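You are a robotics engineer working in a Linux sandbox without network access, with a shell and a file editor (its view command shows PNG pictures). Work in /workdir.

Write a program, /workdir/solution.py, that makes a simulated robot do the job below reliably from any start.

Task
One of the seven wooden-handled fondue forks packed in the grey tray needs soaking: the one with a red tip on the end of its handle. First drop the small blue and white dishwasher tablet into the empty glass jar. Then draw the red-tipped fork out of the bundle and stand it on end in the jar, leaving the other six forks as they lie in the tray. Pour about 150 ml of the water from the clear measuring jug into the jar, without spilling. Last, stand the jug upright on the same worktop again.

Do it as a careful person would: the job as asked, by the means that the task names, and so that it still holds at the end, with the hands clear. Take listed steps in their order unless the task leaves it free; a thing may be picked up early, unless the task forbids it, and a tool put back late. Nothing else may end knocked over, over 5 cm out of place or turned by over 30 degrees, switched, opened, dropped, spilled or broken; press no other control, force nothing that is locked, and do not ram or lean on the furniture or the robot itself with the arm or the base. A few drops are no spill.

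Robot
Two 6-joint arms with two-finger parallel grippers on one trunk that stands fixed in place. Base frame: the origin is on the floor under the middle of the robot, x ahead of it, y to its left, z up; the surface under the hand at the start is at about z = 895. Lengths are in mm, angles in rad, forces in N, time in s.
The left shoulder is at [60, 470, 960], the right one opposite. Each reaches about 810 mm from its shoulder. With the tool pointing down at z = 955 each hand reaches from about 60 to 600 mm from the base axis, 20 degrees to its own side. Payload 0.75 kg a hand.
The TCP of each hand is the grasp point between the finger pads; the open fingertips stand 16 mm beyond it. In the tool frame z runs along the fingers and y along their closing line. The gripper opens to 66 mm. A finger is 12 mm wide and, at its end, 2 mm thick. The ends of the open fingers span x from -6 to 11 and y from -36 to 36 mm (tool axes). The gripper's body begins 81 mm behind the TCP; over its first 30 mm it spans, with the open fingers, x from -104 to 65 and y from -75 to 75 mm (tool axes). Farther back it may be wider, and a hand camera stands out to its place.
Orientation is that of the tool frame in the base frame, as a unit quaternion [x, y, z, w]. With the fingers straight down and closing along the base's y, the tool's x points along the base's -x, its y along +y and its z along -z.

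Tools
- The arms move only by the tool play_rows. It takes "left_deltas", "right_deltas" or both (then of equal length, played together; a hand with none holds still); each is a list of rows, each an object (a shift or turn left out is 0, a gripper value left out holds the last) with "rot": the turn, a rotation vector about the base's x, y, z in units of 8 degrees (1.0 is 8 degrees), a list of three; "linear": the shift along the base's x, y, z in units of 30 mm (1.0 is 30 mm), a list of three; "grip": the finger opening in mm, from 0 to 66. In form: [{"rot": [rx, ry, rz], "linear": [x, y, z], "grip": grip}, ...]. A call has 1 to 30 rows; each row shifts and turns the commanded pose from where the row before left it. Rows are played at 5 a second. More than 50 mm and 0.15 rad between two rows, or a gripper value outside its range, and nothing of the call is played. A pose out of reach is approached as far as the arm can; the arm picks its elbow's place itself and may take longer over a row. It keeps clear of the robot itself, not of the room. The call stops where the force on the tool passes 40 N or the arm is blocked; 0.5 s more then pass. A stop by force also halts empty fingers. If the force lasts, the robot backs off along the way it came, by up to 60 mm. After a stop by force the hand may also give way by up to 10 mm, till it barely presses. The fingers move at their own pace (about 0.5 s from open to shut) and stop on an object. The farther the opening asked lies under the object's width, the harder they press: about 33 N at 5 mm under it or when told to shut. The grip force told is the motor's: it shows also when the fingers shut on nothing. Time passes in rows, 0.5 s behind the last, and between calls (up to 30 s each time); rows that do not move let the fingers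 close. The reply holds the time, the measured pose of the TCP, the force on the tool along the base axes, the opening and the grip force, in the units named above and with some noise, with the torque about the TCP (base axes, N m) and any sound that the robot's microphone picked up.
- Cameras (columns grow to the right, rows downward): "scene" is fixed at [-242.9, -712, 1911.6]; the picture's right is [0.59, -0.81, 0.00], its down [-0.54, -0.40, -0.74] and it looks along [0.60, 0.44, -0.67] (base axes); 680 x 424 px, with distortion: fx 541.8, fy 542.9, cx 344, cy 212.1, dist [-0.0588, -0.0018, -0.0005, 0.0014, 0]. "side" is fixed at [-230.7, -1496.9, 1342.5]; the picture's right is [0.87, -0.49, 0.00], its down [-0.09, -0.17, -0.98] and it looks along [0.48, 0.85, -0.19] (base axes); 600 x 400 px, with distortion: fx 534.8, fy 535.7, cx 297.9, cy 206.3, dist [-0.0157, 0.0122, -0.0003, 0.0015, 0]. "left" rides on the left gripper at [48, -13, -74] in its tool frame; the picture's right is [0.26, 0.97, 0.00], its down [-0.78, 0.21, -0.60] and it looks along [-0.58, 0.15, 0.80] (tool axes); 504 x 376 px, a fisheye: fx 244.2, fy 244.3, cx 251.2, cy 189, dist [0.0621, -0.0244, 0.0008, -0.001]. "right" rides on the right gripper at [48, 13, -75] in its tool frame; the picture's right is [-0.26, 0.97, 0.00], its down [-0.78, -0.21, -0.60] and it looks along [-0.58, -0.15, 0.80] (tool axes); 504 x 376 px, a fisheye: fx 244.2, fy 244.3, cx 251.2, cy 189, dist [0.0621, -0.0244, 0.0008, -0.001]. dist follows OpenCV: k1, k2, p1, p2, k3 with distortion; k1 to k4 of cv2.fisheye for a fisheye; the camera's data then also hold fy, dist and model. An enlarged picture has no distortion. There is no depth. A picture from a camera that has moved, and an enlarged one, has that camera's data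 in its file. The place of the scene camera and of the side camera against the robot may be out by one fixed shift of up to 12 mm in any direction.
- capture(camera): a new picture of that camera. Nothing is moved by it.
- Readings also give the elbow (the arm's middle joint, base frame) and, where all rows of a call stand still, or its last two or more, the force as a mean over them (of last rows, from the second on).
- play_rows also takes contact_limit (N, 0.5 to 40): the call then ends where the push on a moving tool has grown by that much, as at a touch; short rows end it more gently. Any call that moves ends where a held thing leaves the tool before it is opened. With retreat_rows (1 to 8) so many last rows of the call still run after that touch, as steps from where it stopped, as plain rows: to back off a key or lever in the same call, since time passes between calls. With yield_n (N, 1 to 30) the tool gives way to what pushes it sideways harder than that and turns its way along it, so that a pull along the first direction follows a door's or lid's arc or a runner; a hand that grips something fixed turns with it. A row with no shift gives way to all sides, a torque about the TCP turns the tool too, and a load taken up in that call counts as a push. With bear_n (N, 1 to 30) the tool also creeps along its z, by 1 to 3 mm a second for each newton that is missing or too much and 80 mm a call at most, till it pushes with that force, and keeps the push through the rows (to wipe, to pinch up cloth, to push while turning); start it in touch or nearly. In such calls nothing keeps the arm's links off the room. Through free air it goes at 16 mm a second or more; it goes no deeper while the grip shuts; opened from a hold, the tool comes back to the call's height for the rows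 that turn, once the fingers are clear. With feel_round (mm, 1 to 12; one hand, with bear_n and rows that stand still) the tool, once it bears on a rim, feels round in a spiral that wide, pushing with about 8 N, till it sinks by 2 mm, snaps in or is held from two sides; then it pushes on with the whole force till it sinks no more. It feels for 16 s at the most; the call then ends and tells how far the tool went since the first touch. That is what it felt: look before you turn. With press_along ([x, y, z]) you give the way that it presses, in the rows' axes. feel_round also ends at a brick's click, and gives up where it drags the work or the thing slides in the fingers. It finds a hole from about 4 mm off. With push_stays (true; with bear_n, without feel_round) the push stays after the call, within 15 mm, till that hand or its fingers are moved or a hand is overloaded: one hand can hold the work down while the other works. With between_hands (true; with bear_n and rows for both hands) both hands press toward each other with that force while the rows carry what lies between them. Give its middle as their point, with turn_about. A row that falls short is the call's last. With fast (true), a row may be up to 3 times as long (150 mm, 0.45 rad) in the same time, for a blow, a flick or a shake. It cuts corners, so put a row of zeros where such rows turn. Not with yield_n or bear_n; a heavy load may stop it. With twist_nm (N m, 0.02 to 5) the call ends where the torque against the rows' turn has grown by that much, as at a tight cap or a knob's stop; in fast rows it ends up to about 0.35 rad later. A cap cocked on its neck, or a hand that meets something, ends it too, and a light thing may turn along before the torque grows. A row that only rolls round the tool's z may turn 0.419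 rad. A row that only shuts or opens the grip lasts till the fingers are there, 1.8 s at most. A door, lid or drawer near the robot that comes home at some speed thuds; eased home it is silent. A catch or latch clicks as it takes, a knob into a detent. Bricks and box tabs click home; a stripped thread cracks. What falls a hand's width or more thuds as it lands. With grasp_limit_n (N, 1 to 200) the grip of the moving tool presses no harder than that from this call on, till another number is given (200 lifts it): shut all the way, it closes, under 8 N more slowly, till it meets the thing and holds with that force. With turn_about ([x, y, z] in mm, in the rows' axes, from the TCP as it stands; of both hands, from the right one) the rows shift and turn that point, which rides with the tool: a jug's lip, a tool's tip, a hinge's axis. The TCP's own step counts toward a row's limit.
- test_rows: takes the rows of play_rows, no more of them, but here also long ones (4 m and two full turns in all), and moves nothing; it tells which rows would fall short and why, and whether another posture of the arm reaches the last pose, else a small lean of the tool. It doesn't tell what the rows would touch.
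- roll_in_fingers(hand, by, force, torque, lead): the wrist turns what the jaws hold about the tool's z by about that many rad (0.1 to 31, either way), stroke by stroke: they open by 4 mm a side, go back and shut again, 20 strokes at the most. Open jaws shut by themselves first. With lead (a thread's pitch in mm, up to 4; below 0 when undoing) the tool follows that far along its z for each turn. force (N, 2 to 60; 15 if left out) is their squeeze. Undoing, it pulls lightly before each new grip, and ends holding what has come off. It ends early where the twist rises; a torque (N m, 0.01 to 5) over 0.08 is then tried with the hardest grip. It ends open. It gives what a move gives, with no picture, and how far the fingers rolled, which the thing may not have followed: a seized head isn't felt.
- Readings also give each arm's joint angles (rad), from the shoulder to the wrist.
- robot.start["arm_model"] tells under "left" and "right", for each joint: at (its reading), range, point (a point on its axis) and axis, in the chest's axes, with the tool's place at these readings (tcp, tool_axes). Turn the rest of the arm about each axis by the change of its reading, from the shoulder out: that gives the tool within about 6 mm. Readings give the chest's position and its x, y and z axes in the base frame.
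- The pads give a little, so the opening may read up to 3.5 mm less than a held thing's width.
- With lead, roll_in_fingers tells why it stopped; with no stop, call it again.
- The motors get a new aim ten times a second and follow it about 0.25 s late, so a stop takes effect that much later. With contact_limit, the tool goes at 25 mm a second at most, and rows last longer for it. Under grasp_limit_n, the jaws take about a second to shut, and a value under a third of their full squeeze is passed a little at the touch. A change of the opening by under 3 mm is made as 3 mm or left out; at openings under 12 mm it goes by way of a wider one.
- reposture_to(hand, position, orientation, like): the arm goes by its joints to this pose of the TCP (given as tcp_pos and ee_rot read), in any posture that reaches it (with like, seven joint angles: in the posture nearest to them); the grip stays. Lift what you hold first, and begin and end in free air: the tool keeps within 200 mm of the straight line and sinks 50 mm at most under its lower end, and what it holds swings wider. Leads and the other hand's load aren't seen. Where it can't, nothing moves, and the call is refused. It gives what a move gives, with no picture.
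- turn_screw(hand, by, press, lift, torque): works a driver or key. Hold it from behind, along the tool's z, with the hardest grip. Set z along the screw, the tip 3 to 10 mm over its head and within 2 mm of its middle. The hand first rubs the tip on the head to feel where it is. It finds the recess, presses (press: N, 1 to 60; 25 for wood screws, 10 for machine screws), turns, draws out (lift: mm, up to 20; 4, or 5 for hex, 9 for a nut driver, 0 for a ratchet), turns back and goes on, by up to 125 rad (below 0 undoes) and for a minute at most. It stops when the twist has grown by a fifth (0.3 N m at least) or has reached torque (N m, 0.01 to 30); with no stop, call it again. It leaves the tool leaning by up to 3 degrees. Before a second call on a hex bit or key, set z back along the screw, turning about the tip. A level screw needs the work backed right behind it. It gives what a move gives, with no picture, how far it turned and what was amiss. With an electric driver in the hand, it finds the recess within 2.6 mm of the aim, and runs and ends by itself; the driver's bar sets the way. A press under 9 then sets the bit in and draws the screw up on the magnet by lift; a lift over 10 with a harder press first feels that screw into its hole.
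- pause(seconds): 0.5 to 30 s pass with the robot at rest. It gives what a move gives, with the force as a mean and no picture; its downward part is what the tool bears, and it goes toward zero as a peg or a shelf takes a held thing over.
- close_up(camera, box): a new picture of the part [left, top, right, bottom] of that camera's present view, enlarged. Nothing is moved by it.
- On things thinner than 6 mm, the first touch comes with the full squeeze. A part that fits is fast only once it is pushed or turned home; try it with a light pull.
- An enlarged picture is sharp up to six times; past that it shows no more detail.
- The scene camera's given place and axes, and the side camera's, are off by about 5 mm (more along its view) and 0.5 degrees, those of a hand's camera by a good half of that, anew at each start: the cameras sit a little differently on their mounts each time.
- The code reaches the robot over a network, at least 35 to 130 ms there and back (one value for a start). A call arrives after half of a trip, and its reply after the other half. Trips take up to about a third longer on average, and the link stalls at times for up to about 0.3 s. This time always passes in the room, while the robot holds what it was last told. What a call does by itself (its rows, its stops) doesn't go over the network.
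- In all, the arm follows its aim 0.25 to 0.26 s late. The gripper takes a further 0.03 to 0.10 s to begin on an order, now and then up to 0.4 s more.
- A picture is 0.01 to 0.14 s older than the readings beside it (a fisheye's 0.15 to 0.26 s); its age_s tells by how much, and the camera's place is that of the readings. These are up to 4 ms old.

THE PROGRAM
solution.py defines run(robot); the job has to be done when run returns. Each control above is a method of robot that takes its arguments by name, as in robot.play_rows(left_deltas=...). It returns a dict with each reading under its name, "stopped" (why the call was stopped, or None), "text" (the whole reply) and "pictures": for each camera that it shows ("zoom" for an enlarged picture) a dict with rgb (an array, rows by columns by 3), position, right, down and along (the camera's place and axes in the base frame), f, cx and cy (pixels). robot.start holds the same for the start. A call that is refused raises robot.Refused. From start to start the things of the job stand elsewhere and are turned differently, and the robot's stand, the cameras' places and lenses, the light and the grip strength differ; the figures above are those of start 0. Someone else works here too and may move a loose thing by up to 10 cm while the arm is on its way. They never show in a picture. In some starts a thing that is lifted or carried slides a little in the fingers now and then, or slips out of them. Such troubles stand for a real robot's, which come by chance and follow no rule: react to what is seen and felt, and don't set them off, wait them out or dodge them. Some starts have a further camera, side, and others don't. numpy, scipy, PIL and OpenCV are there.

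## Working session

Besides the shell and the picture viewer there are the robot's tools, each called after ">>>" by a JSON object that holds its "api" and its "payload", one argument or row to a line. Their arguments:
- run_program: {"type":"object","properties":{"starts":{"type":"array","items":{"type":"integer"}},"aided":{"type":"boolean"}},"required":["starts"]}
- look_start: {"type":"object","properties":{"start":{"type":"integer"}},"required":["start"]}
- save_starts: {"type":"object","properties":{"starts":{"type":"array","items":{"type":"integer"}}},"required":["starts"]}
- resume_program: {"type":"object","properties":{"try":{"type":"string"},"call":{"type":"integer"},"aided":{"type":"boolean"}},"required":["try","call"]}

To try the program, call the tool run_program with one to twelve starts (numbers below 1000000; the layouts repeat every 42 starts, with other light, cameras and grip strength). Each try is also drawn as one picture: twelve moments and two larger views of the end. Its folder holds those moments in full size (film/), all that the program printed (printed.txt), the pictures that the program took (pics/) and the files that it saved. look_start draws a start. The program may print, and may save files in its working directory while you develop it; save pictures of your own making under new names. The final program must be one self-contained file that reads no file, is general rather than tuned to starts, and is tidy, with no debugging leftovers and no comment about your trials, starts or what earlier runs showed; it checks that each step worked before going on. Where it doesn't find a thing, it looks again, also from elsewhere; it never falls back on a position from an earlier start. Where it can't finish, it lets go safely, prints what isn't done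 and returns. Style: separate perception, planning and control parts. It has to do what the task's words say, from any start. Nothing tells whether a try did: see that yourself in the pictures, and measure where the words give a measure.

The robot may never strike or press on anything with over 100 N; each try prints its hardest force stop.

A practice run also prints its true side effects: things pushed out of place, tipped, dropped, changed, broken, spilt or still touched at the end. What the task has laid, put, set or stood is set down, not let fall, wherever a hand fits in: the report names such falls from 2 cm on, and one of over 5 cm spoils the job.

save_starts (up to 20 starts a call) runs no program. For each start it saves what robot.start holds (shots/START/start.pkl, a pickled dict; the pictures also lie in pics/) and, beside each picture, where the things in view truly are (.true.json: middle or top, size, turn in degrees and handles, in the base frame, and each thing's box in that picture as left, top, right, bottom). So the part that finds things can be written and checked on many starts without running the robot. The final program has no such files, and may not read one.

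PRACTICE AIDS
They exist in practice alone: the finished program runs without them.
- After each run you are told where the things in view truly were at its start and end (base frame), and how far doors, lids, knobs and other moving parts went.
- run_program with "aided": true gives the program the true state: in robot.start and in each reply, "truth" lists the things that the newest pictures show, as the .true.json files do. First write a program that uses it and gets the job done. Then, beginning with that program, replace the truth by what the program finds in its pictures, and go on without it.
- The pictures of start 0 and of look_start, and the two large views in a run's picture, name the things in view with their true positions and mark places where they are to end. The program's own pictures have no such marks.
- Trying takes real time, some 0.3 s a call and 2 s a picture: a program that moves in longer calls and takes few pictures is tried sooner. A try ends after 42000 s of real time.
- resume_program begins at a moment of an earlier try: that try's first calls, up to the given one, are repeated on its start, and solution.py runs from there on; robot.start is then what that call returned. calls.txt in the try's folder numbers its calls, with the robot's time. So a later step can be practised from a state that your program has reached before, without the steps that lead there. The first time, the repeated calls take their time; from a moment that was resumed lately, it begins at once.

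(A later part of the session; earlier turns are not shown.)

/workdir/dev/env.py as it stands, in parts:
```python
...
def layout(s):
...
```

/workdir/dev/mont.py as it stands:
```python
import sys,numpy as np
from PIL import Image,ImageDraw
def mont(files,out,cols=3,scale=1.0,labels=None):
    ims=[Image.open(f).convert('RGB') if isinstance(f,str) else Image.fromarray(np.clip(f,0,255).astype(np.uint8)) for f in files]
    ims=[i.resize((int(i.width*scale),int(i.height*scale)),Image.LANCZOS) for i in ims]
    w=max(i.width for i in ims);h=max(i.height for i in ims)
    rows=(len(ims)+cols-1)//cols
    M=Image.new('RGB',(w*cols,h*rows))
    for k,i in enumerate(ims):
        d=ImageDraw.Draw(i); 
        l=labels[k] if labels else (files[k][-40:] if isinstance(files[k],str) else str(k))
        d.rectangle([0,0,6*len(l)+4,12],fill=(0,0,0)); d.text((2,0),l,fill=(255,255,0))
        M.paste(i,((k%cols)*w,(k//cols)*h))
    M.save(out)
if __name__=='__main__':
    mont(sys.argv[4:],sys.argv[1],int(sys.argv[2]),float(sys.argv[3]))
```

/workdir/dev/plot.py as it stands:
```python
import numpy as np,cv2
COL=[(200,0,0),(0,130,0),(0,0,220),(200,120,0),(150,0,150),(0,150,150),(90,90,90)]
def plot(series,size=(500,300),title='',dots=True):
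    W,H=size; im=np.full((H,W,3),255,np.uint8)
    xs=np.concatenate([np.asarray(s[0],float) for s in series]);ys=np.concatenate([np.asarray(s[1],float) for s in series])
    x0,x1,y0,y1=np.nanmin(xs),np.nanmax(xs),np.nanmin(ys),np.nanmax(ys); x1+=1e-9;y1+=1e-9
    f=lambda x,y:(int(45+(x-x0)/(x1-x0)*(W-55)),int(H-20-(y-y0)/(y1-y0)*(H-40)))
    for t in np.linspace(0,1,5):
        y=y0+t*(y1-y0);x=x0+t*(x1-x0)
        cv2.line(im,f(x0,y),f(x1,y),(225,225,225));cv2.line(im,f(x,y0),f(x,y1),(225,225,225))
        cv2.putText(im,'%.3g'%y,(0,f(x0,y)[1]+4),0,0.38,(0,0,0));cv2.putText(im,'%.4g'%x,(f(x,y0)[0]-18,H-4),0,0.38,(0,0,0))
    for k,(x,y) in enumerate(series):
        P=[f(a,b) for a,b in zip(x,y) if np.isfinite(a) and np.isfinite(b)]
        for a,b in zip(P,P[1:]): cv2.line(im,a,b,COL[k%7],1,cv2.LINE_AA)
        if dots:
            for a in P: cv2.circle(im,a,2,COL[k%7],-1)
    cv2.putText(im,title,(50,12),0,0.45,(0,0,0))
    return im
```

```bash
cd /workdir && cat parts/g_plans.py
```

```text
# ======================================================================================
# Planning: which hand takes each thing, how, and how it brings it to the jar
# ======================================================================================

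PAD = np.array([3.5, 0.0, 9.0])  # the middle of the fingertips' pads, in the tool frame
FORK_HOLD = 45.0  # from the red tip
FORK_OPENING, HANDLE_OPENING, RIM_OPENING = 17.0, 30.0, 30.0
JUG_LIP = np.array([48.0, 0.0, JUG_HEIGHT])
CARRY_HEIGHT = 85.0
# The jug's tilt in degrees, and how far its lip is then short of the jar's middle and over the jar's rim
POURING_ARC = np.array([(0, 75, 95), (20, 55, 85), (40, 28, 58), (52, 14, 36), (62, 10, 27), (82, 10, 17), (100, 10, 17)], float)


class Scene:
    """Where the things of the job are thought to be; a thing in a hand or in the jar is None."""

    def __init__(self, arms, front, covered, tablet, fork, jar, jug):
        self.arms, self.tablet, self.fork, self.jar, self.jug = arms, tablet, fork, jar, jug
        self.tablet_in_jar = self.fork_in_jar = None
        cells = map_cells(Room.CELL)
        for T, x, radius in ((jar, 0, 65), (jug, 0, 72), (jug, -75, 35), (tablet, 0, 30)):
            if T is not None:
                covered = covered & (np.linalg.norm(cells - apply(T, x * X)[:2], axis=-1) > radius)
        self.room = Room(front, covered & (cells[..., 0] > front))

    def other(self, arm):
        return next(other for other in self.arms if other is not arm)

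    def space(self, arm, opening, held=NO_BALLS, without=(), low=False):
        """The free space of an arm, leaving out the things named in without."""
        vessels, bodies = [], []
        if "other arm" not in without:
            bodies.append(Figure(self.other(arm), 66).whole(self.other(arm).q))
        if "jar" not in without:
            vessels.append((self.jar, 44, JAR_HEIGHT))
        if "fork" not in without and self.fork_in_jar is not None:
            bodies.append(placed(self.jar @ self.fork_in_jar, FORK_BALLS))
        if "jug" not in without:
            vessels.append((self.jug, 48, JUG_HEIGHT))
            bodies.append(placed(self.jug, JUG_BALLS[-len(HANDLE_BALLS) - 1:]))
        return Space(Figure(arm, opening, held), self.room, vessels, bodies, low)


def merit(space, poses, least=6.0, enough=30.0):
    """For candidates (..., k, 4, 4) of k poses in a row: 0 to 2 for room and ease; minus infinity if impossible."""
    q = space.figure.kinematics.solve(poses)
    easy = ease(space.figure.kinematics, q).min(-1)
    good = (easy > 0.08) & (np.abs(np.diff(q, axis=-2)).max((-1, -2), initial=0) < 0.9)
    clear = np.full(easy.shape, -1.0)
    clear[good] = space.clearance(q[good].reshape(-1, 6)).reshape(-1, q.shape[-2]).min(-1)
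    return np.where(clear > least, easy + np.minimum(clear, enough) / enough, -np.inf)


def best(choices):
    """The choice with the highest merit, which each holds first, without that; None if all are impossible."""
    choices = [choice for choice in choices if np.isfinite(choice[0])]
    return max(choices, key=lambda choice: choice[0])[1:] if choices else None


def pinch(R, point):
    """The tool's pose with its pads on a point."""
    return pose(R, np.asarray(point, float) - R @ PAD)


def backed(T, distance):
    return shifted(T, -distance * T[:3, 2])


def tablet_grasps():
    """(tool in the tablet's frame, width between the fingers, handicap)."""
    for quarter in range(4):
        for lean in np.array([0, 15, -15, 30, -30, 45, 55]) * DEG:
            height = 3 + 7 * np.cos(lean) + 5 * abs(np.sin(lean))
            yield pinch(tool_facing(quarter * np.pi / 2, lean), height * Z), TABLET_SIZE[1 - quarter % 2], 0.4 * (quarter % 2) + 0.4 * abs(lean)


def plan_tablet(scene):
    """The arm, its grasp and the tablet's width in it."""
    choices = []
    for arm in scene.arms:
        if plan_drop(scene, arm) is not None:
            for grasp, width, handicap in tablet_grasps():
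                G = scene.tablet @ grasp
                space = scene.space(arm, width + 16, without=["other arm"], low=True)
                score = merit(space, np.array([G, backed(G, 60), shifted(G, 90 * Z)]), 2, 15)
                choices.append((score - handicap, arm, grasp, width))
    return best(choices)


def drop_poses(jar, R):
    """Over the jar's mouth, and in it; leaning fingers reach past the middle, so that they stay off the rim."""
    return np.array([pinch(R, apply(jar, (JAR_HEIGHT + up) * Z) + R[:, 2] * [8, 8, 0]) for up in (55, -3)])


def plan_drop(scene, arm):
    """How the tool is turned over the jar."""
    leans, yaws = grid([0, -180], [50, 180], 15).T * DEG
    turns = [tool_facing(yaw, lean) for yaw, lean in zip(yaws, leans)]
    poses = np.array([drop_poses(scene.jar, R) for R in turns])
    scores = merit(scene.space(arm, None, without=["other arm"]), poses) - 0.6 * leans
    scores -= 0.1 * np.abs(np.nan_to_num(arm.kinematics.solve(poses[:, 0])[:, 5]))
    return turns[np.argmax(scores)] if np.isfinite(scores.max()) else None


def fork_grasp(angle):
    """The tool in the fork's frame, its fingers at an angle to the fork and the red tip in its camera's view."""
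    return pinch(tool_axes(np.cos(angle) * Z - np.sin(angle) * Y, -X), FORK_HOLD * Z)


def fork_poses(fork, grasp):
    """The tool where it looks at the fork, just over the grasp, and in the grasp."""
    G = fork @ grasp
    return np.array([shifted(G, 55 * Z - 35 * fork[:3, 2]), shifted(G, 20 * Z), G])


def standing_poses(jar, foot, lean, tilt_in):
    """The fork on its way into the jar, till its prongs are on the place foot and it leans by lean (vectors)."""
    poses = []
    for share, height in ((0, JAR_HEIGHT + 22), (0, JAR_HEIGHT - 15), (0.4, 60), (1, foot[2])):
        R = rotation(np.cross(Z, share * lean + (1 - share) * tilt_in * min(height / 110, 1))) @ np.diag([1, -1, -1])
        poses.append(pose(R, jar[:3, 3] + [*share * foot[:2], height] - FORK_LENGTH * R[:, 2]))
    return np.array(poses)


def footholds(direction, tablet=None):
    """(handicap, place on the jar's floor) for the prongs, off the tablet and so that the fork leans in a direction."""
    holds = []
    for aside in np.array([0, 25, -25, 50, -50, 80, -80]) * DEG:
        for radius in (12, 18, 24, 30):
            foot = (JAR_FLOOR + 3) * Z - radius * heading(direction + aside)
            gap = 6 if radius > 20 else 0
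            if tablet is not None:
                gap = min(np.linalg.norm((foot - tablet)[:2]) - TABLET_SIZE[0] / 2 - 6, 6)
            holds.append((0.4 * aside ** 2 + radius / 60 + 0.1 * (6 - max(gap, -2)), foot + (gap < 2) * TABLET_SIZE[2] * Z))
    return [min(holds[k:k + 4], key=lambda hold: hold[0]) for k in range(0, len(holds), 4)]


def plan_standing(scene, arm, grasp, holds):
    """The merit and the tool's poses that stand the fork, held with grasp, on one of the footholds in the jar."""
    toward_arm = unit((arm.kinematics.shoulder - scene.jar[:3, 3]) * [1, 1, 0])
    poses, handicaps = [], []
    for handicap, foot in holds:
        lean = -unit([*foot[:2], 0]) * np.arctan2(np.hypot(*foot[:2]) + JAR_MOUTH - 9, JAR_HEIGHT - foot[2])
        for tilt in np.array([0, 12, 24]) * DEG:
            forks = standing_poses(scene.jar, foot, lean, tilt * toward_arm)
            for roll in np.arange(0, 360, 15) * DEG:
                tools = forks @ pose(rotation(roll * Z)) @ grasp
                poses.append([*tools, backed(tools[-1], 45)])
                handicaps.append(handicap + tilt)
    scores = merit(scene.space(arm, FORK_OPENING, without=["other arm", "fork"]), np.array(poses)) - handicaps
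    return scores.max(), poses[np.argmax(scores)]


def plan_fork(scene, holds):
    """The arm and its grasp."""
    choices = []
    for arm in scene.arms:
        for angle in np.array([35, 45, 55, 65, 75, 85]) * DEG:
            grasp = fork_grasp(angle)
            poses = fork_poses(scene.fork, grasp)
            score = min(merit(scene.space(arm, None, without=["other arm"], low=True), poses, 0, 15),
                        merit(scene.space(arm, FORK_OPENING, without=["other arm"]), shifted(poses[-1], 110 * Z)[None]))
            if np.isfinite(score):
                choices.append((score + plan_standing(scene, arm, grasp, holds)[0] - 0.6 * abs(angle - 1), arm, grasp))
    return best(choices)


def handle_grasps():
    """The tool in the jug's frame. Taken from the side, the handle cannot swivel between the fingers."""
    return np.array([shifted(pinch(tool_facing(side * bearing * DEG, (90 - pitch) * DEG), [-87, 0, 94 - pitch / 5]),
                             14 * tool_facing(side * bearing * DEG, (90 - pitch) * DEG)[:, 2])
                     for side in (-1, 1) for bearing in (58, 70, 82) for pitch in (20, 30, 40)])


def rim_grasps():
    """The tool in the jug's frame, one finger inside the wall and one outside, clear of spout and handle."""
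    grasps = []
    for place in np.array([40, 65, 90, 115, 140, -40, -65, -90, -115, -140]) * DEG:
        for side in (-1, 1):
            for lean in np.array([20, 40]) * DEG:
                R = tool_facing(place + side * np.pi / 2, lean)
                grasps.append(shifted(pinch(R, 46 * heading(place) + (JUG_HEIGHT - 10) * Z), 14 * R[:, 2]))
    return np.array(grasps)


def pouring_pose(jar, direction, tilt):
    """The jug with its lip over the jar, its spout pointing in a direction, at a tilt."""
    short, over = [np.interp(tilt / DEG, POURING_ARC[:, 0], POURING_ARC[:, k]) for k in (1, 2)]
    R = rotation(direction * Z) @ rotation(tilt * Y)
    return pose(R, jar[:3, 3] + (JAR_HEIGHT + over) * Z - short * heading(direction) - R @ JUG_LIP)


POUR_DIRECTIONS = np.arange(0, 360, 15) * DEG


def pouring_merits(scene, arm, grasp):
    """The merit of pouring in each of the directions with the jug held in a grasp."""
    tilts = np.array([0, 20, 40, 55, 70, 80, 90]) * DEG
    poses = np.array([[pouring_pose(scene.jar, direction, tilt) for tilt in tilts] for direction in POUR_DIRECTIONS]) @ grasp
    held = placed(inverse(grasp), JUG_BALLS)
    return np.minimum(merit(scene.space(arm, 10, held, without=["other arm", "jug", "jar"]), poses, 10),
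                      merit(scene.space(arm, 10, without=["other arm", "jug"]), poses, 15))


def taking_merits(scene, arm, jugs, grasps, opening):
    """The merit of each grasp of the jug at each of some poses, from the approach to the lift."""
    G = jugs[:, None] @ grasps
    back, up = np.zeros_like(G), np.zeros_like(G)
    back[..., :3, 3], up[..., 2, 3] = -65 * G[..., :3, 2], CARRY_HEIGHT
    return merit(scene.space(arm, opening, without=["other arm", "jug"], low=True), np.stack([G + back, G, G + up], 2), 4, 20)


def free_places(scene, near, within):
    """Places on the bare worktop, well off its edge, where the jug can stand and be turned."""
    places = near + grid([-within] * 2, [within + 1] * 2, 30)
    tall = scene.room.distance(on_top(places, 70))
    return places[(scene.room.bare_around(places) > 60) & (tall > 85) & (places[:, 0] > scene.room.front + 90)
                  & (np.linalg.norm(places - scene.jar[:2, 3], axis=1) > 135)]


def carrying_route(scene, arm, grasp, start, goal):
    """Joint angles that carry the jug, upright, from one pose to another; or None."""
    space = scene.space(arm, 10, placed(inverse(grasp), JUG_BALLS), without=["jug"])

    def joints(states):
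        T = np.tile(np.eye(4), (len(states), 1, 1))
        T[:, :3, :3], T[:, :3, 3] = Kinematics.about(2, states[:, 3]), states[:, :3]
        return arm.kinematics.solve(T @ grasp)

    turn = wrap(yaw_of(goal) - yaw_of(start))
    for way in (turn, turn - 2 * np.pi * np.sign(turn)):
        a, b = np.r_[start[:3, 3], yaw_of(start)], np.r_[goal[:3, 3], yaw_of(start) + way]
        low, high = np.minimum(a, b) - [220, 120, 0, 0.8], np.maximum(a, b) + [60, 120, 150, 0.8]
        path = space.route(a, b, low, high, np.array([1, 1, 1, 130]), joints)
        if path is not None:
            return path
    return None


def find_pourers(scene):
    """(merit for each direction, arm, grasp) of all handle grasps with which the jar can be filled."""
    pourers = [(pouring_merits(scene, arm, grasp), arm, grasp) for arm in scene.arms for grasp in handle_grasps()]
    return [pourer for pourer in pourers if pourer[0].max() > 0.8]


def plan_pour(scene, pourers, least):
    """The arm, its grasp of the jug as it stands, and the direction to pour in; None if nothing has the least merit."""
    choices = []
    for pouring, arm, grasp in pourers:
        taking = taking_merits(scene, arm, scene.jug[None], grasp[None], HANDLE_OPENING)[0, 0]
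        if taking > least:
            choices.append((taking + 2 * pouring.max(), arm, grasp, POUR_DIRECTIONS[np.argmax(pouring)]))
    for _, arm, grasp, direction in sorted(choices, key=lambda choice: -choice[0])[:6]:
        if carrying_route(scene, arm, grasp, shifted(scene.jug, CARRY_HEIGHT * Z), pouring_pose(scene.jar, direction, 0)) is not None:
            return arm, grasp, direction
    return None


def plan_restaging(scene, pourers):
    """The arm, its grasp and its opening, and a new pose of the jug in which its handle is easier to take."""
    here = scene.jug[:2, 3]
    jugs = np.array([standing(*place, yaw) for place in free_places(scene, here, 210) for yaw in np.arange(0, 360, 20) * DEG])
    if not len(jugs):
        return None
    top = sorted(pourers, key=lambda pourer: -pourer[0].max())[:10]
    worth = np.max([taking_merits(scene, arm, jugs, grasp[None], HANDLE_OPENING)[:, 0] + 2 * pouring.max()
                    for pouring, arm, grasp in top], 0)
    nearer = -np.linalg.norm(jugs[:, :2, 3] - top[0][1].kinematics.shoulder[:2], axis=1) / 200
    turn = np.abs(wrap(np.arctan2(jugs[:, 1, 0], jugs[:, 0, 0]) - yaw_of(scene.jug)))
    worth = np.where(np.isfinite(worth), worth - np.linalg.norm(jugs[:, :2, 3] - here, axis=1) / 600 - 0.1 * turn, nearer)
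    choices = []
    for arm in scene.arms:
        for grasps, opening, bonus in ((handle_grasps(), HANDLE_OPENING, 0.3), (rim_grasps(), RIM_OPENING, 0.0)):
            taking = taking_merits(scene, arm, scene.jug[None], grasps, opening)[0]
            for k in np.argsort(-taking)[:min(np.isfinite(taking).sum(), 10)]:
                scores = worth + bonus + np.minimum(taking_merits(scene, arm, jugs, grasps[k][None], opening)[:, 0], taking[k])
                choices += [(scores[j], arm, grasps[k], opening, jugs[j]) for j in np.argsort(-scores)[:2] if np.isfinite(scores[j])]
    for _, arm, grasp, opening, jug in sorted(choices, key=lambda choice: -choice[0])[:10]:
        if carrying_route(scene, arm, grasp, *[shifted(T, CARRY_HEIGHT * Z) for T in (scene.jug, jug)]) is not None:
            return arm, grasp, opening, jug
    return None
```

```bash
cd /workdir && cat parts/m_arm.py parts/n_eyes.py exp/e8.py dev/rec.py dev/build.sh dev/env.py dev/replay.py dev/sub.py dev/pics.py dev/calls.py
```

```text
# ======================================================================================
# Control: one arm
# ======================================================================================


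class Trouble(Exception):
    """A step that did not work."""


class Blocked(Trouble):
    """A move that the robot cut short."""


class Arm:
    """Moves one arm along true joint angles, making up for its offsets and its joints' friction."""

    TURN_AS_MM = 150.0

    def __init__(self, robot, side):
        self.robot, self.side = robot, side
        start = robot.start
        self.nominal = Kinematics(start["arm_model"][side], np.array(start["chest position"], float))
        self.kinematics = copy.copy(self.nominal)
        self.note(start)
        self.command = self.read.copy()
        self.mount = inverse(self.read) @ Camera(start["pictures"][side]).T
        self.offsets = np.zeros(6)  # true joint angles less their readings
        self.way = np.zeros(6)  # the direction in which each joint last moved

    def note(self, reply):
        side = self.side
        self.read = pose(Rotation.from_quat(reply[side + "_ee_rot"]).as_matrix(), reply[side + "_tcp_pos"])
        q = self.kinematics.from_reading(reply[side + "_joint angles"])
        self.q_read = q + self.joint_step(q, difference(self.read, self.nominal.forward(q)))
        self.opening = reply[side + "_grip_width"]
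        self.force = np.array(reply.get(side + "_mean force", reply[side + "_force"]), float)

    def adopt(self, calibration):
        self.offsets, shift, self.mount = calibration.parts()
        self.kinematics.shoulder = self.nominal.shoulder + shift

    @property
    def q(self):
        return self.q_read + self.offsets

    @property
    def pose(self):
        return self.kinematics.forward(self.q)

    def joint_step(self, q, six):
        elbow, wrist, T, axes = self.kinematics.chain(q)
        pivots = np.array([self.kinematics.shoulder] * 2 + [elbow] + [wrist] * 3)
        J = np.r_[np.cross(axes, T[:3, 3] - pivots).T, self.TURN_AS_MM * axes.T]
        return np.linalg.solve(J.T @ J + 15.0 ** 2 * np.eye(6), J.T @ np.r_[six[:3], self.TURN_AS_MM * six[3:]])

    def slop(self, q):
        """How far each joint's command turns back before the joint follows; at the shoulder that grows with the load."""
        reach = np.linalg.norm((self.kinematics.chain(q)[1] - self.kinematics.shoulder)[:2])
        return np.array([0.3, np.clip(reach / 220, 1.1, 2.4), 0.9, 0.3, 0.5, 0.3]) * DEG

    def _play(self, rows, **options):
        reply = self.robot.play_rows(**{self.side + "_deltas": rows}, **options)
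        self.note(reply)
        return reply

    def _timed(self, path, speed, turn_speed):
        """The path as runs of at most 28 rows, each of which starts and ends gently."""
        path = np.concatenate([np.linspace(a, b, int(np.abs(b - a).max() / 0.02) + 2)[:-1]
                               for a, b in zip(path, path[1:])] + [path[-1:]])
        T = self.kinematics.forward(path)
        shift = np.linalg.norm(np.diff(T[:, :3, 3], axis=0), axis=1)
        turn = np.linalg.norm(np.diff(T[:, :3, :3], axis=0), axis=(1, 2)) / np.sqrt(2)
        turn = np.maximum(turn, 0.7 * np.abs(np.diff(path, axis=0)).max(1))
        clock = np.r_[0, np.cumsum(5 * np.maximum(shift / speed, turn / turn_speed) + 1e-9)]
        count = int(np.ceil(clock[-1] / 24))
        runs = []
        for begin, end in zip(np.linspace(0, clock[-1], count + 1), np.linspace(0, clock[-1], count + 1)[1:]):
            rows = int(np.ceil(end - begin)) + (3 if end - begin > 1 else 0)
            pace = np.minimum(np.minimum(np.arange(rows) + 1, rows - np.arange(rows)), 4)
            ticks = begin + (end - begin) * np.cumsum(pace) / pace.sum()
            runs.append(np.column_stack([np.interp(ticks, clock, joint) for joint in path.T]))
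        return runs

    def follow(self, path, speed=180.0, turn_speed=0.55, grip=None, rest=1, play=1.0, **options):
        """Go through true joint angles from where the arm stands."""
        for run in self._timed(np.vstack([self.q, path]), speed, turn_speed):
            lead = self.joint_step(self.q_read, difference(self.command, self.read))
            turning_point, rows = self.q, []
            for q in run:
                change = q - turning_point
                moved = np.abs(change) > 0.06 * DEG
                way = np.where(moved, np.sign(change), self.way)
                lead = lead + (way - self.way) * self.slop(q) * play / 2
                self.way, turning_point = way, np.where(moved, q, turning_point)
                aim = self.nominal.forward(q - self.offsets + lead)
                step = difference(aim, self.command)
                step /= max(np.linalg.norm(step[:3]) / 49, np.linalg.norm(step[3:]) / 0.148, 1)
                self.command = nudged(self.command, step)
                rows.append({"linear": (step[:3] / 30).tolist(), "rot": (step[3:] / (8 * DEG)).tolist()})
            if grip is not None:
                rows[0]["grip"], grip = float(grip), None
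            reply = self._play(rows + [{}] * rest, **options)
            if reply["stopped"]:
                self.command, self.way = self.read.copy(), np.zeros(6)
                raise Blocked(f"the {self.side} arm was stopped: {reply['stopped']}")

    def joints_along(self, poses):
        """Joint angles for poses that follow one another, in the posture that the arm has."""
        return self.kinematics.track(np.array(poses), self.q)

    def straight(self, T, speed=60.0, turn_speed=0.4, **options):
        step = difference(T, self.pose)
        count = int(max(np.linalg.norm(step[:3]) / 10, np.linalg.norm(step[3:]) / 0.05)) + 1
        path = self.joints_along([between(self.pose, T, t) for t in np.linspace(0, 1, count + 1)[1:]])
        if self.kinematics.slack(path).min() < 0:
            raise Trouble(f"the {self.side} arm cannot reach that far")
        self.follow(path, speed, turn_speed, **options)

    def settle(self, T, within=1.5, tries=6):
        """Creep up on a pose; within is in mm, for all directions or along each axis of the tool."""
        for _ in range(tries):
            error = difference(T, self.pose)
            if np.linalg.norm(error[:3] @ T[:3, :3] / within) < 1 and np.linalg.norm(error[3:]) < np.max(within) * 0.6 * DEG:
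                return True
            self.straight(T, play=0.7)
        return False

    def creep(self, T, way, step=6.0, aside=1.5):
        """Go to a pose along a direction in short steps, keeping to the line; tells how far short it was held up."""
        lost = 0.0
        for _ in range(int(apart(T, self.pose) / step) + 10):
            error = T[:3, 3] - self.pose[:3, 3]
            left = error @ way
            off = np.linalg.norm(error - left * way)
            if (left < 1 and off < aside) or lost > 11:
                break
            advance = min(left, step if off < aside else step / 3)
            self.straight(shifted(T, (advance - left) * way), speed=40, play=0.8)
            gained = left - (T[:3, 3] - self.pose[:3, 3]) @ way
            lost = lost + advance - gained if gained < 0.5 * advance else 0.0
        return (T[:3, 3] - self.pose[:3, 3]) @ way

    def grip(self, opening, force=200.0):
        self._play([{"grip": float(opening)}, {}], grasp_limit_n=float(force))
        return self.opening

    def wait(self, seconds):
        self.note(self.robot.pause(seconds=seconds))


# ======================================================================================
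# Control: taking pictures
# ======================================================================================


class Eyes:
    """Takes pictures and works out where each was truly taken from."""

    # x, y, z, yaw, lean and opening of the left hand; the right hand mirrors them
    SURVEY = [(320, 330, 1160, -0.3, 0.25, 66), (400, 330, 1170, -0.3, 0.6, 66),
              (330, 80, 1160, -0.35, 0.45, 66), (390, 140, 1140, -1.3, 0.25, 30)]
    PARK = (170, 700, 1170, 1.0, 0.1)

    def __init__(self, robot, arms):
        self.robot, self.arms = robot, arms
        self.scene = Camera(robot.start["pictures"]["scene"])
        self.worktop = None
        self.gains = {}

    @staticmethod
    def posture(arm, x, y, z, yaw, lean):
        side = 1 if arm.side == "left" else -1
        return arm.kinematics.solve(pose(tool_facing(side * yaw, lean), [x, side * y, z]))

    def _enlarged(self, name, camera, low, high):
        """An enlarged part of a camera's view, with that camera's true pose."""
        box = [int(v) for v in (*np.maximum(low, 0), *np.minimum(high, camera.size))]
        zoom = Camera(self.robot.close_up(camera=name, box=box)["pictures"]["zoom"])
        zoom.T = camera.T @ inverse(camera.told) @ zoom.told
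        zoom.rgb *= self.gains.get(name, 1)
        return zoom

    def _around(self, name, camera, centre, radius):
        pixel = camera.project(centre)
        if not camera.sees(pixel):
            return []
        shape = np.ones(2) if camera.fisheye else camera.size / camera.size[1]
        half = np.minimum(shape * camera.focal * radius / np.linalg.norm(centre - camera.position), camera.size / 2)
        low = np.clip(pixel - half, 0, camera.size - 2 * half)
        return [self._enlarged(name, camera, low, low + 2 * half)]

    def from_above(self, centre, radius):
        """A list of the scene camera's enlarged picture of a place; empty if it is out of view."""
        return self._around("scene", self.scene, centre, radius)

    def whole_worktop(self):
        """Enlarged pictures of the scene camera that together cover the worktop within reach."""
        cells = np.stack(np.meshgrid(np.arange(240, 760, 20), np.arange(-500, 420, 20)), -1).reshape(-1, 2)
        pixels = self.scene.project(on_top(cells))
        pixels = pixels[self.scene.sees(pixels)]
        first, span, tile = pixels.min(0), np.ptp(pixels, axis=0), self.scene.size / 2.6
        count = np.ceil(span / (tile - 12)).astype(int)
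        zooms = []
        for index in np.ndindex(*count):
            low = np.clip(first + span * (np.array(index) + 0.5) / count - tile / 2, 0, self.scene.size - tile)
            if np.all((pixels > low + 8) & (pixels < low + tile - 8), 1).sum() > 12:
                zooms.append(self._enlarged("scene", self.scene, low, low + tile))
        return zooms

    def _shot(self, arm):
        shot = self.robot.capture(camera=arm.side)["pictures"][arm.side]
        camera = Camera(shot)
        camera.T = arm.pose @ arm.mount
        camera.rgb *= self.gains.get(arm.side, 1)
        return shot, camera

    def _balance(self, name, cameras):
        self.gains[name] = white_balance([TopView(camera) for camera in cameras])
        for camera in cameras:
            camera.rgb *= self.gains[name]

    def from_hand(self, arm, centre=None, radius=None, trim=True):
        """A list of the hand's picture and, for a given place, an enlarged one; trims the arm's calibration."""
        arm.wait(0.5)
        camera = self._shot(arm)[1]
        if trim and camera.position[2] > TOP + 140 and self.worktop.locate(camera, (12, 3), 3):
            error = difference(camera.T @ inverse(arm.mount), arm.pose)
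            arm.offsets = arm.offsets + arm.joint_step(arm.q, error)
        return [camera] + ([] if centre is None else self._around(arm.side, camera, centre, radius))

    def survey(self):
        """Look over the worktop from above and with both hands, and calibrate on it; returns the pictures."""
        calibrations = [Calibration(arm.nominal, arm.q, arm.mount) for arm in self.arms]
        for arm in self.arms:
            arm.follow([self.posture(arm, *self.PARK)], grip=66)
        zooms = self.whole_worktop()
        self._balance("scene", zooms)
        self.worktop = Worktop([TopView(zoom) for zoom in zooms])
        taken = []
        for arm, calibration in zip(self.arms, calibrations):
            shots = []
            for *place, opening in self.SURVEY:
                arm.follow([self.posture(arm, *place)], grip=opening, rest=3)
                shot, camera = self._shot(arm)
                shots.append((shot, arm.opening))
                sighting = self.worktop.locate(camera, (70, 6, 3), 30)
                if sighting:
                    calibration.add(arm.q_read, *sighting, camera)
                taken.append((calibration, arm.q_read, camera))
            calibration.seat = fit_mount(arm.mount, shots)
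            self._balance(arm.side, [camera for owner, _, camera in taken if owner is calibration])
            arm.follow([self.posture(arm, *self.PARK)], grip=66)
            if len(calibration.sightings) < 2:
                raise Trouble(f"the {arm.side} hand's camera could not be calibrated on the worktop")
        self.scene.T = calibrate_together(self.scene.T, calibrations)
        for arm, calibration in zip(self.arms, calibrations):
            arm.adopt(calibration)
        for zoom in zooms:
            zoom.T = self.scene.T @ inverse(self.scene.told) @ zoom.told
        self.worktop = Worktop([TopView(zoom) for zoom in zooms])
        for calibration, q, camera in taken:
            camera.T = calibration.camera_pose(q)
            self.worktop.locate(camera, (4,), 2)
        for _, _, camera in taken:
            self.worktop.add(TopView(camera), 0.3)
        return zooms + [camera for _, _, camera in taken]


def run(robot):
    job=Job(robot); mark=lambda n:print('==',n,'[%d]'%len(robot.log))
    try:
        job.take_in(job.eyes.survey()); mark('tablet')
        job.drop_tablet(); mark('fork')
        job.stand_fork(); mark('jug')
        job.fill_jar(); mark('end')
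        v0=job.water; jug=job.scene.jug
        lv=jug_level(jug,job.eyes.from_above(apply(jug,70*Z),110)); print('left level',lv,'poured',None if lv is None else v0-jug_volume(lv))
        job.eyes.from_above(apply(job.scene.jar,70*Z),110)
    except Trouble as e: print('TROUBLE',e,len(robot.log),robot.last.get('stopped'))


import pickle as _pickle, gc as _gc, builtins as _b
class _Rec:
    def __init__(s,robot,resume=None):
        s.r=robot; s.Refused=robot.Refused; s.old=[]
        if resume:
            s.old=_pickle.load(open('/workdir/runs/%s/rec.pkl'%resume[0],'rb'))[:resume[1]+1]
            s.log=[s.old.pop(0)]; s.start=s._full(s.log[0][2])
        else:
            s.start=robot.start; s.log=[('start',{},s._strip(robot.start))]
        s.replay=bool(resume)
    def _strip(s,r):
        r=dict(r)
        if 'pictures' in r: r['pictures']={k:dict(p,rgb=cv2.imencode('.png',p['rgb'])[1]) for k,p in r['pictures'].items()}
        return r
    def _full(s,r):
        r=dict(r)
        if 'pictures' in r: r['pictures']={k:dict(p,rgb=cv2.imdecode(p['rgb'],1)) for k,p in r['pictures'].items()}
        return r
    def _fix(s):
        for a in [o for o in _gc.get_objects() if isinstance(o,Arm)]:
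            h=a.side; rd=lambda r:pose(Rotation.from_quat(r[h+'_ee_rot']).as_matrix(),r[h+'_tcp_pos']); C=rd(s.start)
            for n,k,r in s.log[1:]:
                for row in k.get(h+'_deltas',[]):
                    C=nudged(C,np.r_[30*np.array(row.get('linear',[0,0,0])),8*DEG*np.array(row.get('rot',[0,0,0]))])
                if h+'_deltas' in k and r['stopped']: C=rd(r)
            a.command=C
    def __getattr__(s,n):
        def f(**k):
            if s.old:
                e=s.old.pop(0); assert e[0]==n,('replay differs at',len(s.log),e[0],n); s.log.append(e); r=s._full(e[2])
                if not s.old: s._fix(); print('--- live from call',len(s.log))
            else:
                r=getattr(s.r,n)(**k); s.log.append((n,k,s._strip(r)))
            s.last=r; return r
        return f
_run=run
def run(robot):
    r=_Rec(robot,globals().get('RESUME'))
    try: _run(r)
    finally: _pickle.dump(r.log,open('rec.pkl','wb'))
#!/bin/bash
cd /workdir; cat parts/*.py "$@" > solution.py; python3 -m py_compile solution.py && wc -l solution.py
import sys,glob,pickle,json,os
import numpy as np
np.set_printoptions(suppress=True,linewidth=160,precision=2)
sys.path.insert(0,'/workdir/dev')
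for _f in sorted(glob.glob('/workdir/parts/*.py')): exec(compile(open(_f).read(),_f,'exec'))
from mont import mont
from plot import plot
def start_of(s): return pickle.load(open(f'/workdir/shots/{s}/start.pkl','rb'))
_st=start_of(0)
KIN={h:Kinematics(_st['arm_model'][h],np.array(_st['chest position'],float)) for h in('left','right')}
def load_rec(run):
    log=pickle.load(open(f'/workdir/runs/{run}/rec.pkl','rb'))
    for n,k,r in log:
        for p in r.get('pictures',{}).values(): p['rgb']=cv2.imdecode(p['rgb'],1)
    return log
def cam_of(d):
    c=Camera.__new__(Camera); c.__dict__.update(d); return c
def views(run): return [cam_of(d) for d in pickle.load(open(f'/workdir/runs/{run}/views.pkl','rb'))]
SURVEYS=[42,85,129,176,227,273,317,361,409,459]
def layout(s):
    th={}
    for k in (s%42,s%42+42,s%42+84):
      for f in glob.glob(f'/workdir/shots/{k}/pics/*.true.json'):
        for t in json.load(open(f))['things']:
            if t['name']=='right worktop' or 'centre' in t: th.setdefault(t['name'],[]).append(t)
    L={}; g=lambda n:th[n][0]
    t=g('dishwasher tablet'); L['tablet']=np.r_[t['centre'][:2],t['yaw']*DEG]
    L['jar']=np.array(g('empty jar')['centre'][:2])
    t=g('measuring jug'); L['jug']=np.r_[np.array(t['centre'][:2])+23.5*heading(t['yaw']*DEG)[:2],t['yaw']*DEG]
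    L['fork']=np.array(g('fondue fork')['centre'][:2]); L['tray']=L['fork']-[0,3]
    w=g('right worktop')['top']; L['x0']=w[0]-200; L['dy']=w[1]+250
    return L
class Replay:
    """Plays a recorded try back to the code, offline."""
    class Refused(Exception): pass
    class End(BaseException): pass
    def __init__(s,run): s.log=load_rec(run); s.start=s.log[0][2]; s.i=0
    def __getattr__(s,n):
        def f(**k):
            s.i+=1
            if s.i>=len(s.log): raise Replay.End()
            e=s.log[s.i]; assert e[0]==n,(s.i,e[0],n); s.last=e[2]; return e[2]
        return f
class FakeArm:
    def __init__(s,h):
        s.side=h; s.kinematics=KIN[h]; s.mount=inverse(pose(Rotation.from_quat(_st[h+'_ee_rot']).as_matrix(),_st[h+'_tcp_pos']))@Camera(_st['pictures'][h]).T
        s.q=Eyes.posture(s,*Eyes.PARK)
def fake_scene(s):
    L=layout(s); front,cov=pickle.load(open('/workdir/runs/018_start459/room.pkl','rb')); c=map_cells(10); R=layout(459)
    cov=cov&~((c[...,0]<front+330)&(c[...,1]<R['dy']+320))&(np.linalg.norm(c-R['jug'][:2]-[30,-10],axis=-1)>85)
    cov=ndimage.shift(cov,[round((L['x0']-280)/10),round((L['dy']+100)/10)],order=0,mode='nearest')
    cov|=(np.abs(c-L['tray'])<[83,128]).all(-1)
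    way=np.array([0,-np.cos(7*DEG),-np.sin(7*DEG)])
    return Scene([FakeArm('right'),FakeArm('left')],L['x0'],cov,standing(*L['tablet']+[0,0,np.pi/2]),pose(tool_axes(way,Z),np.r_[L['fork'],917]-123*way),standing(*L['jar']),standing(*L['jug']))
exec(open('/workdir/dev/env.py').read())
import io,contextlib
def replay(run,upto,steps=None,quiet=True):
    """Runs the job offline on a record until call upto; returns the job."""
    R=Replay(run); R.full=R.log; R.log=R.log[:upto+1]; job=Job(R); job.shots=[]
    for name in('from_hand','from_above'):
        def wrapf(f):
            def g(*a,**k):
                c=f(*a,**k); job.shots+=[(R.i,x) for x in c]; return c
            return g
        setattr(job.eyes,name,wrapf(getattr(job.eyes,name)))
    with contextlib.redirect_stdout(io.StringIO() if quiet else sys.stdout):
        try:
            job.first=job.eyes.survey(); job.take_in(job.first); job.drop_tablet(); job.stand_fork(); job.fill_jar()
        except Replay.End: pass
        except Trouble as e: print('TROUBLE',e)
    return job
def draw(cam,sets,k=1):
    im=cv2.resize(cam.rgb.clip(0,255).astype(np.uint8),None,fx=k,fy=k,interpolation=cv2.INTER_CUBIC)
    for P,col in sets:
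        for p in cam.project(np.reshape(P,(-1,3))): cv2.circle(im,tuple(np.round((p+0.5)*k-0.5).astype(int)),1,col,-1)
    return im
def outl(shape,T,cam): return apply(T,shape(apply(inverse(T),cam.position)))
def sub(path,old,new,count=1):
    path=path if '/' in path else '/workdir/parts/'+path
    s=open(path).read(); assert old in s,(path,old[:60]); open(path,'w').write(s.replace(old,new,count))
def redef(path,name,new):
    """Replace a top-level function or a method by name."""
    import re
    path=path if '/' in path else '/workdir/parts/'+path
    L=open(path).read().split('\n'); i=next(k for k,l in enumerate(L) if re.match(r'\s*def %s\('%name,l)); ind=len(L[i])-len(L[i].lstrip())
    j=i+1
    while j<len(L) and (not L[j].strip() or len(L[j])-len(L[j].lstrip())>ind): j+=1
    while not L[j-1].strip(): j-=1
    if not new:
        while not L[i-1].strip(): i-=1
    open(path,'w').write('\n'.join(L[:i]+(new.strip('\n').split('\n') if new else [])+L[j:]))
exec(open('/workdir/dev/env.py').read())
# usage: pics.py run first last [scale] [cols] [kinds]
run=sys.argv[1]; log=load_rec(run); a,b=int(sys.argv[2]),int(sys.argv[3]); ims=[];lab=[]
for i,(n,k,r) in enumerate(log):
    if a<=i<=b and (len(sys.argv)<7 or any(w in n+k.get('camera','') for w in sys.argv[6].split(','))):
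        for name,p in r.get('pictures',{}).items(): ims.append(cv2.resize(p['rgb'],None,fx=504/p['rgb'].shape[1],fy=504/p['rgb'].shape[1],interpolation=cv2.INTER_AREA)); lab.append('%d %s'%(i,k.get('camera')))
mont(ims,'out/m.png',int(sys.argv[5]) if len(sys.argv)>5 else 4,float(sys.argv[4]) if len(sys.argv)>4 else 0.7,lab)
exec(open('/workdir/dev/env.py').read())
log=load_rec(sys.argv[1]); a,b=int(sys.argv[2]),int(sys.argv[3])
for i,(n,k,r) in enumerate(log):
    if a<=i<=b:
        h=[x for x in('left','right') if x+'_deltas' in k]
        if h:
            h=h[0]; d=30*np.sum([row.get('linear',[0,0,0]) for row in k[h+'_deltas']],0)
            print(i,'%.1f'%r['time'],h[0],len(k[h+'_deltas']),'cmd',d.round(1),'tcp',r[h+'_tcp_pos'],'F',r[h+'_force'],'g',r[h+'_grip_width'],r[h+'_grip_force'],r['stopped'] or '',[l for l in r['text'].split('\n') if 'sound' in l.lower() or 'hear' in l.lower()] or '')
        else: print(i,n,k.get('camera',''))
```

```bash
cd /workdir && cat > dev/t1.py <<'E'
exec(open('/workdir/dev/env.py').read())
names={}
for s in range(42):
    th={}
    for f in glob.glob(f'/workdir/shots/{s}/pics/*.true.json'):
        for t in json.load(open(f))['things']: th[t['name']]=t
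    if s in(0,1): print({n:{k:v for k,v in t.items() if k not in('box','name')} for n,t in th.items() if 'top' in t or 'sink' in n})
    L=layout(s); w=th['right worktop']
    print(s,w['top'][:2],w.get('size'),'jug',L['jug'][:2].round(),'jar',L['jar'].round(),'tray',L['tray'].round(),'tab',L['tablet'][:2].round()) if s%3==0 else None
E
python3 dev/t1.py; cat dev/t_plan.py; ls runs | tail -30
```

```text
{'empty jar': {'top': [394.0, 157.0, 901.0], 'size': [61.0, 61.0], 'yaw': -179.0}, 'right worktop': {'top': [480.0, -250.0, 895.0], 'size': [1000.0, 360.0], 'yaw': -90.0}}
0 [480.0, -250.0] [1000.0, 360.0] jug [ 576. -169.] jar [394. 157.] tray [ 370. -173.] tab [302.  86.]
{'empty jar': {'top': [499.0, 21.0, 901.0], 'size': [61.0, 61.0], 'yaw': 119.0}, 'right worktop': {'top': [480.0, -350.0, 895.0], 'size': [1000.0, 360.0], 'yaw': -90.0}}
3 [430.0, -300.0] [1000.0, 360.0] jug [ 485. -140.] jar [477.  44.] tray [320. -97.] tab [297. 117.]
6 [430.0, -350.0] [1000.0, 360.0] jug [ 528. -204.] jar [451.  23.] tray [ 320. -261.] tab [346.  57.]
9 [430.0, -300.0] [1000.0, 360.0] jug [532. -45.] jar [390. 238.] tray [320.  28.] tab [282. 208.]
12 [430.0, -350.0] [1000.0, 360.0] jug [ 596. -236.] jar [404. -22.] tray [ 320. -311.] tab [303.  20.]
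15 [480.0, -250.0] [1000.0, 360.0] jug [ 559. -110.] jar [534.  83.] tray [ 370. -163.] tab [384. 148.]
18 [480.0, -300.0] [1000.0, 360.0] jug [ 662. -156.] jar [509. 155.] tray [ 406. -130.] tab [294. 137.]
21 [430.0, -350.0] [1000.0, 360.0] jug [ 580. -236.] jar [340. -58.] tray [ 320. -364.] tab [ 252. -182.]
24 [480.0, -250.0] [1000.0, 360.0] jug [533.  14.] jar [440. 282.] tray [370.  72.] tab [349. 249.]
27 [430.0, -200.0] [1000.0, 360.0] jug [611. -75.] jar [486. 137.] tray [ 320. -145.] tab [275.  98.]
30 [430.0, -350.0] [1000.0, 360.0] jug [ 547. -225.] jar [409. 122.] tray [ 320. -131.] tab [307.  61.]
33 [430.0, -350.0] [1000.0, 360.0] jug [490. -61.] jar [471.  88.] tray [320. -25.] tab [313. 158.]
36 [430.0, -400.0] [1000.0, 360.0] jug [ 530. -157.] jar [390. 161.] tray [320. -49.] tab [280. 151.]
39 [480.0, -350.0] [1000.0, 360.0] jug [ 606. -185.] jar [394.  13.] tray [ 370. -287.] tab [ 455. -117.]
exec(open('/workdir/dev/env.py').read())
import time
def gn(g): return ('H' if g[2,3]<110 else 'R%d/'%round(np.arctan2(g[1,3],g[0,3])/DEG))+'az%d p%d'%(round(np.arctan2(g[1,2],g[0,2])/DEG),round(np.arcsin(-g[2,2])/DEG))
for s in (map(int,sys.argv[1:]) if sys.argv[1:] else range(42)):
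    sc=fake_scene(s); t=time.time(); out='%2d jar %s jug %s %4.0f|'%(s,sc.jar[:2,3],sc.jug[:2,3].round(),yaw_of(sc.jug)/DEG)
    pourers=find_pourers(sc)
    for k in range(3):
        p=plan_pour(sc,pourers,1.0)
        if p: break
        r=plan_restaging(sc,pourers)
        if r is None: out+=' NORESTAGE'; break
        out+=' %s %s %.1f-> %s %d |'%(r[0].side[0],gn(r[1]),taking_merits(sc,r[0],np.array([sc.jug,r[3]]),r[1][None],30).min(),r[3][:2,3].round(),round(yaw_of(r[3])/DEG)); sc.jug=r[3]
    d=0 if p is None else p[2]
    out+=' pour '+('NONE' if p is None else '%s %s dir%d %.1f %.1f'%(p[0].side[0],gn(p[1]),round(d/DEG),taking_merits(sc,p[0],sc.jug[None],p[1][None],30)[0,0],pouring_merits(sc,*p[:2]).max()))
    holds=footholds(d); sc=fake_scene(s)
    p=plan_fork(sc,holds); out+=' | fork '+('NONE' if p is None else '%s b%d %.1f'%(p[0].side[0],round(np.arccos(p[1][2,2])/DEG),plan_standing(sc,*p,holds)[0]))
    print(out,'%.0fs'%(time.time()-t))
006_start3
007_start5
008_start5
009_start13
010_start13
011_start5
012_start2
012_start4
013_start5
014_start5
015_start5
016_start5
017_start5
018_start129
018_start176
018_start227
018_start273
018_start317
018_start361
018_start409
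018_start42
018_start459
018_start85
019_start42
020_start500
020_start501
021_start5
021_start500
022_start5
022_start500
```

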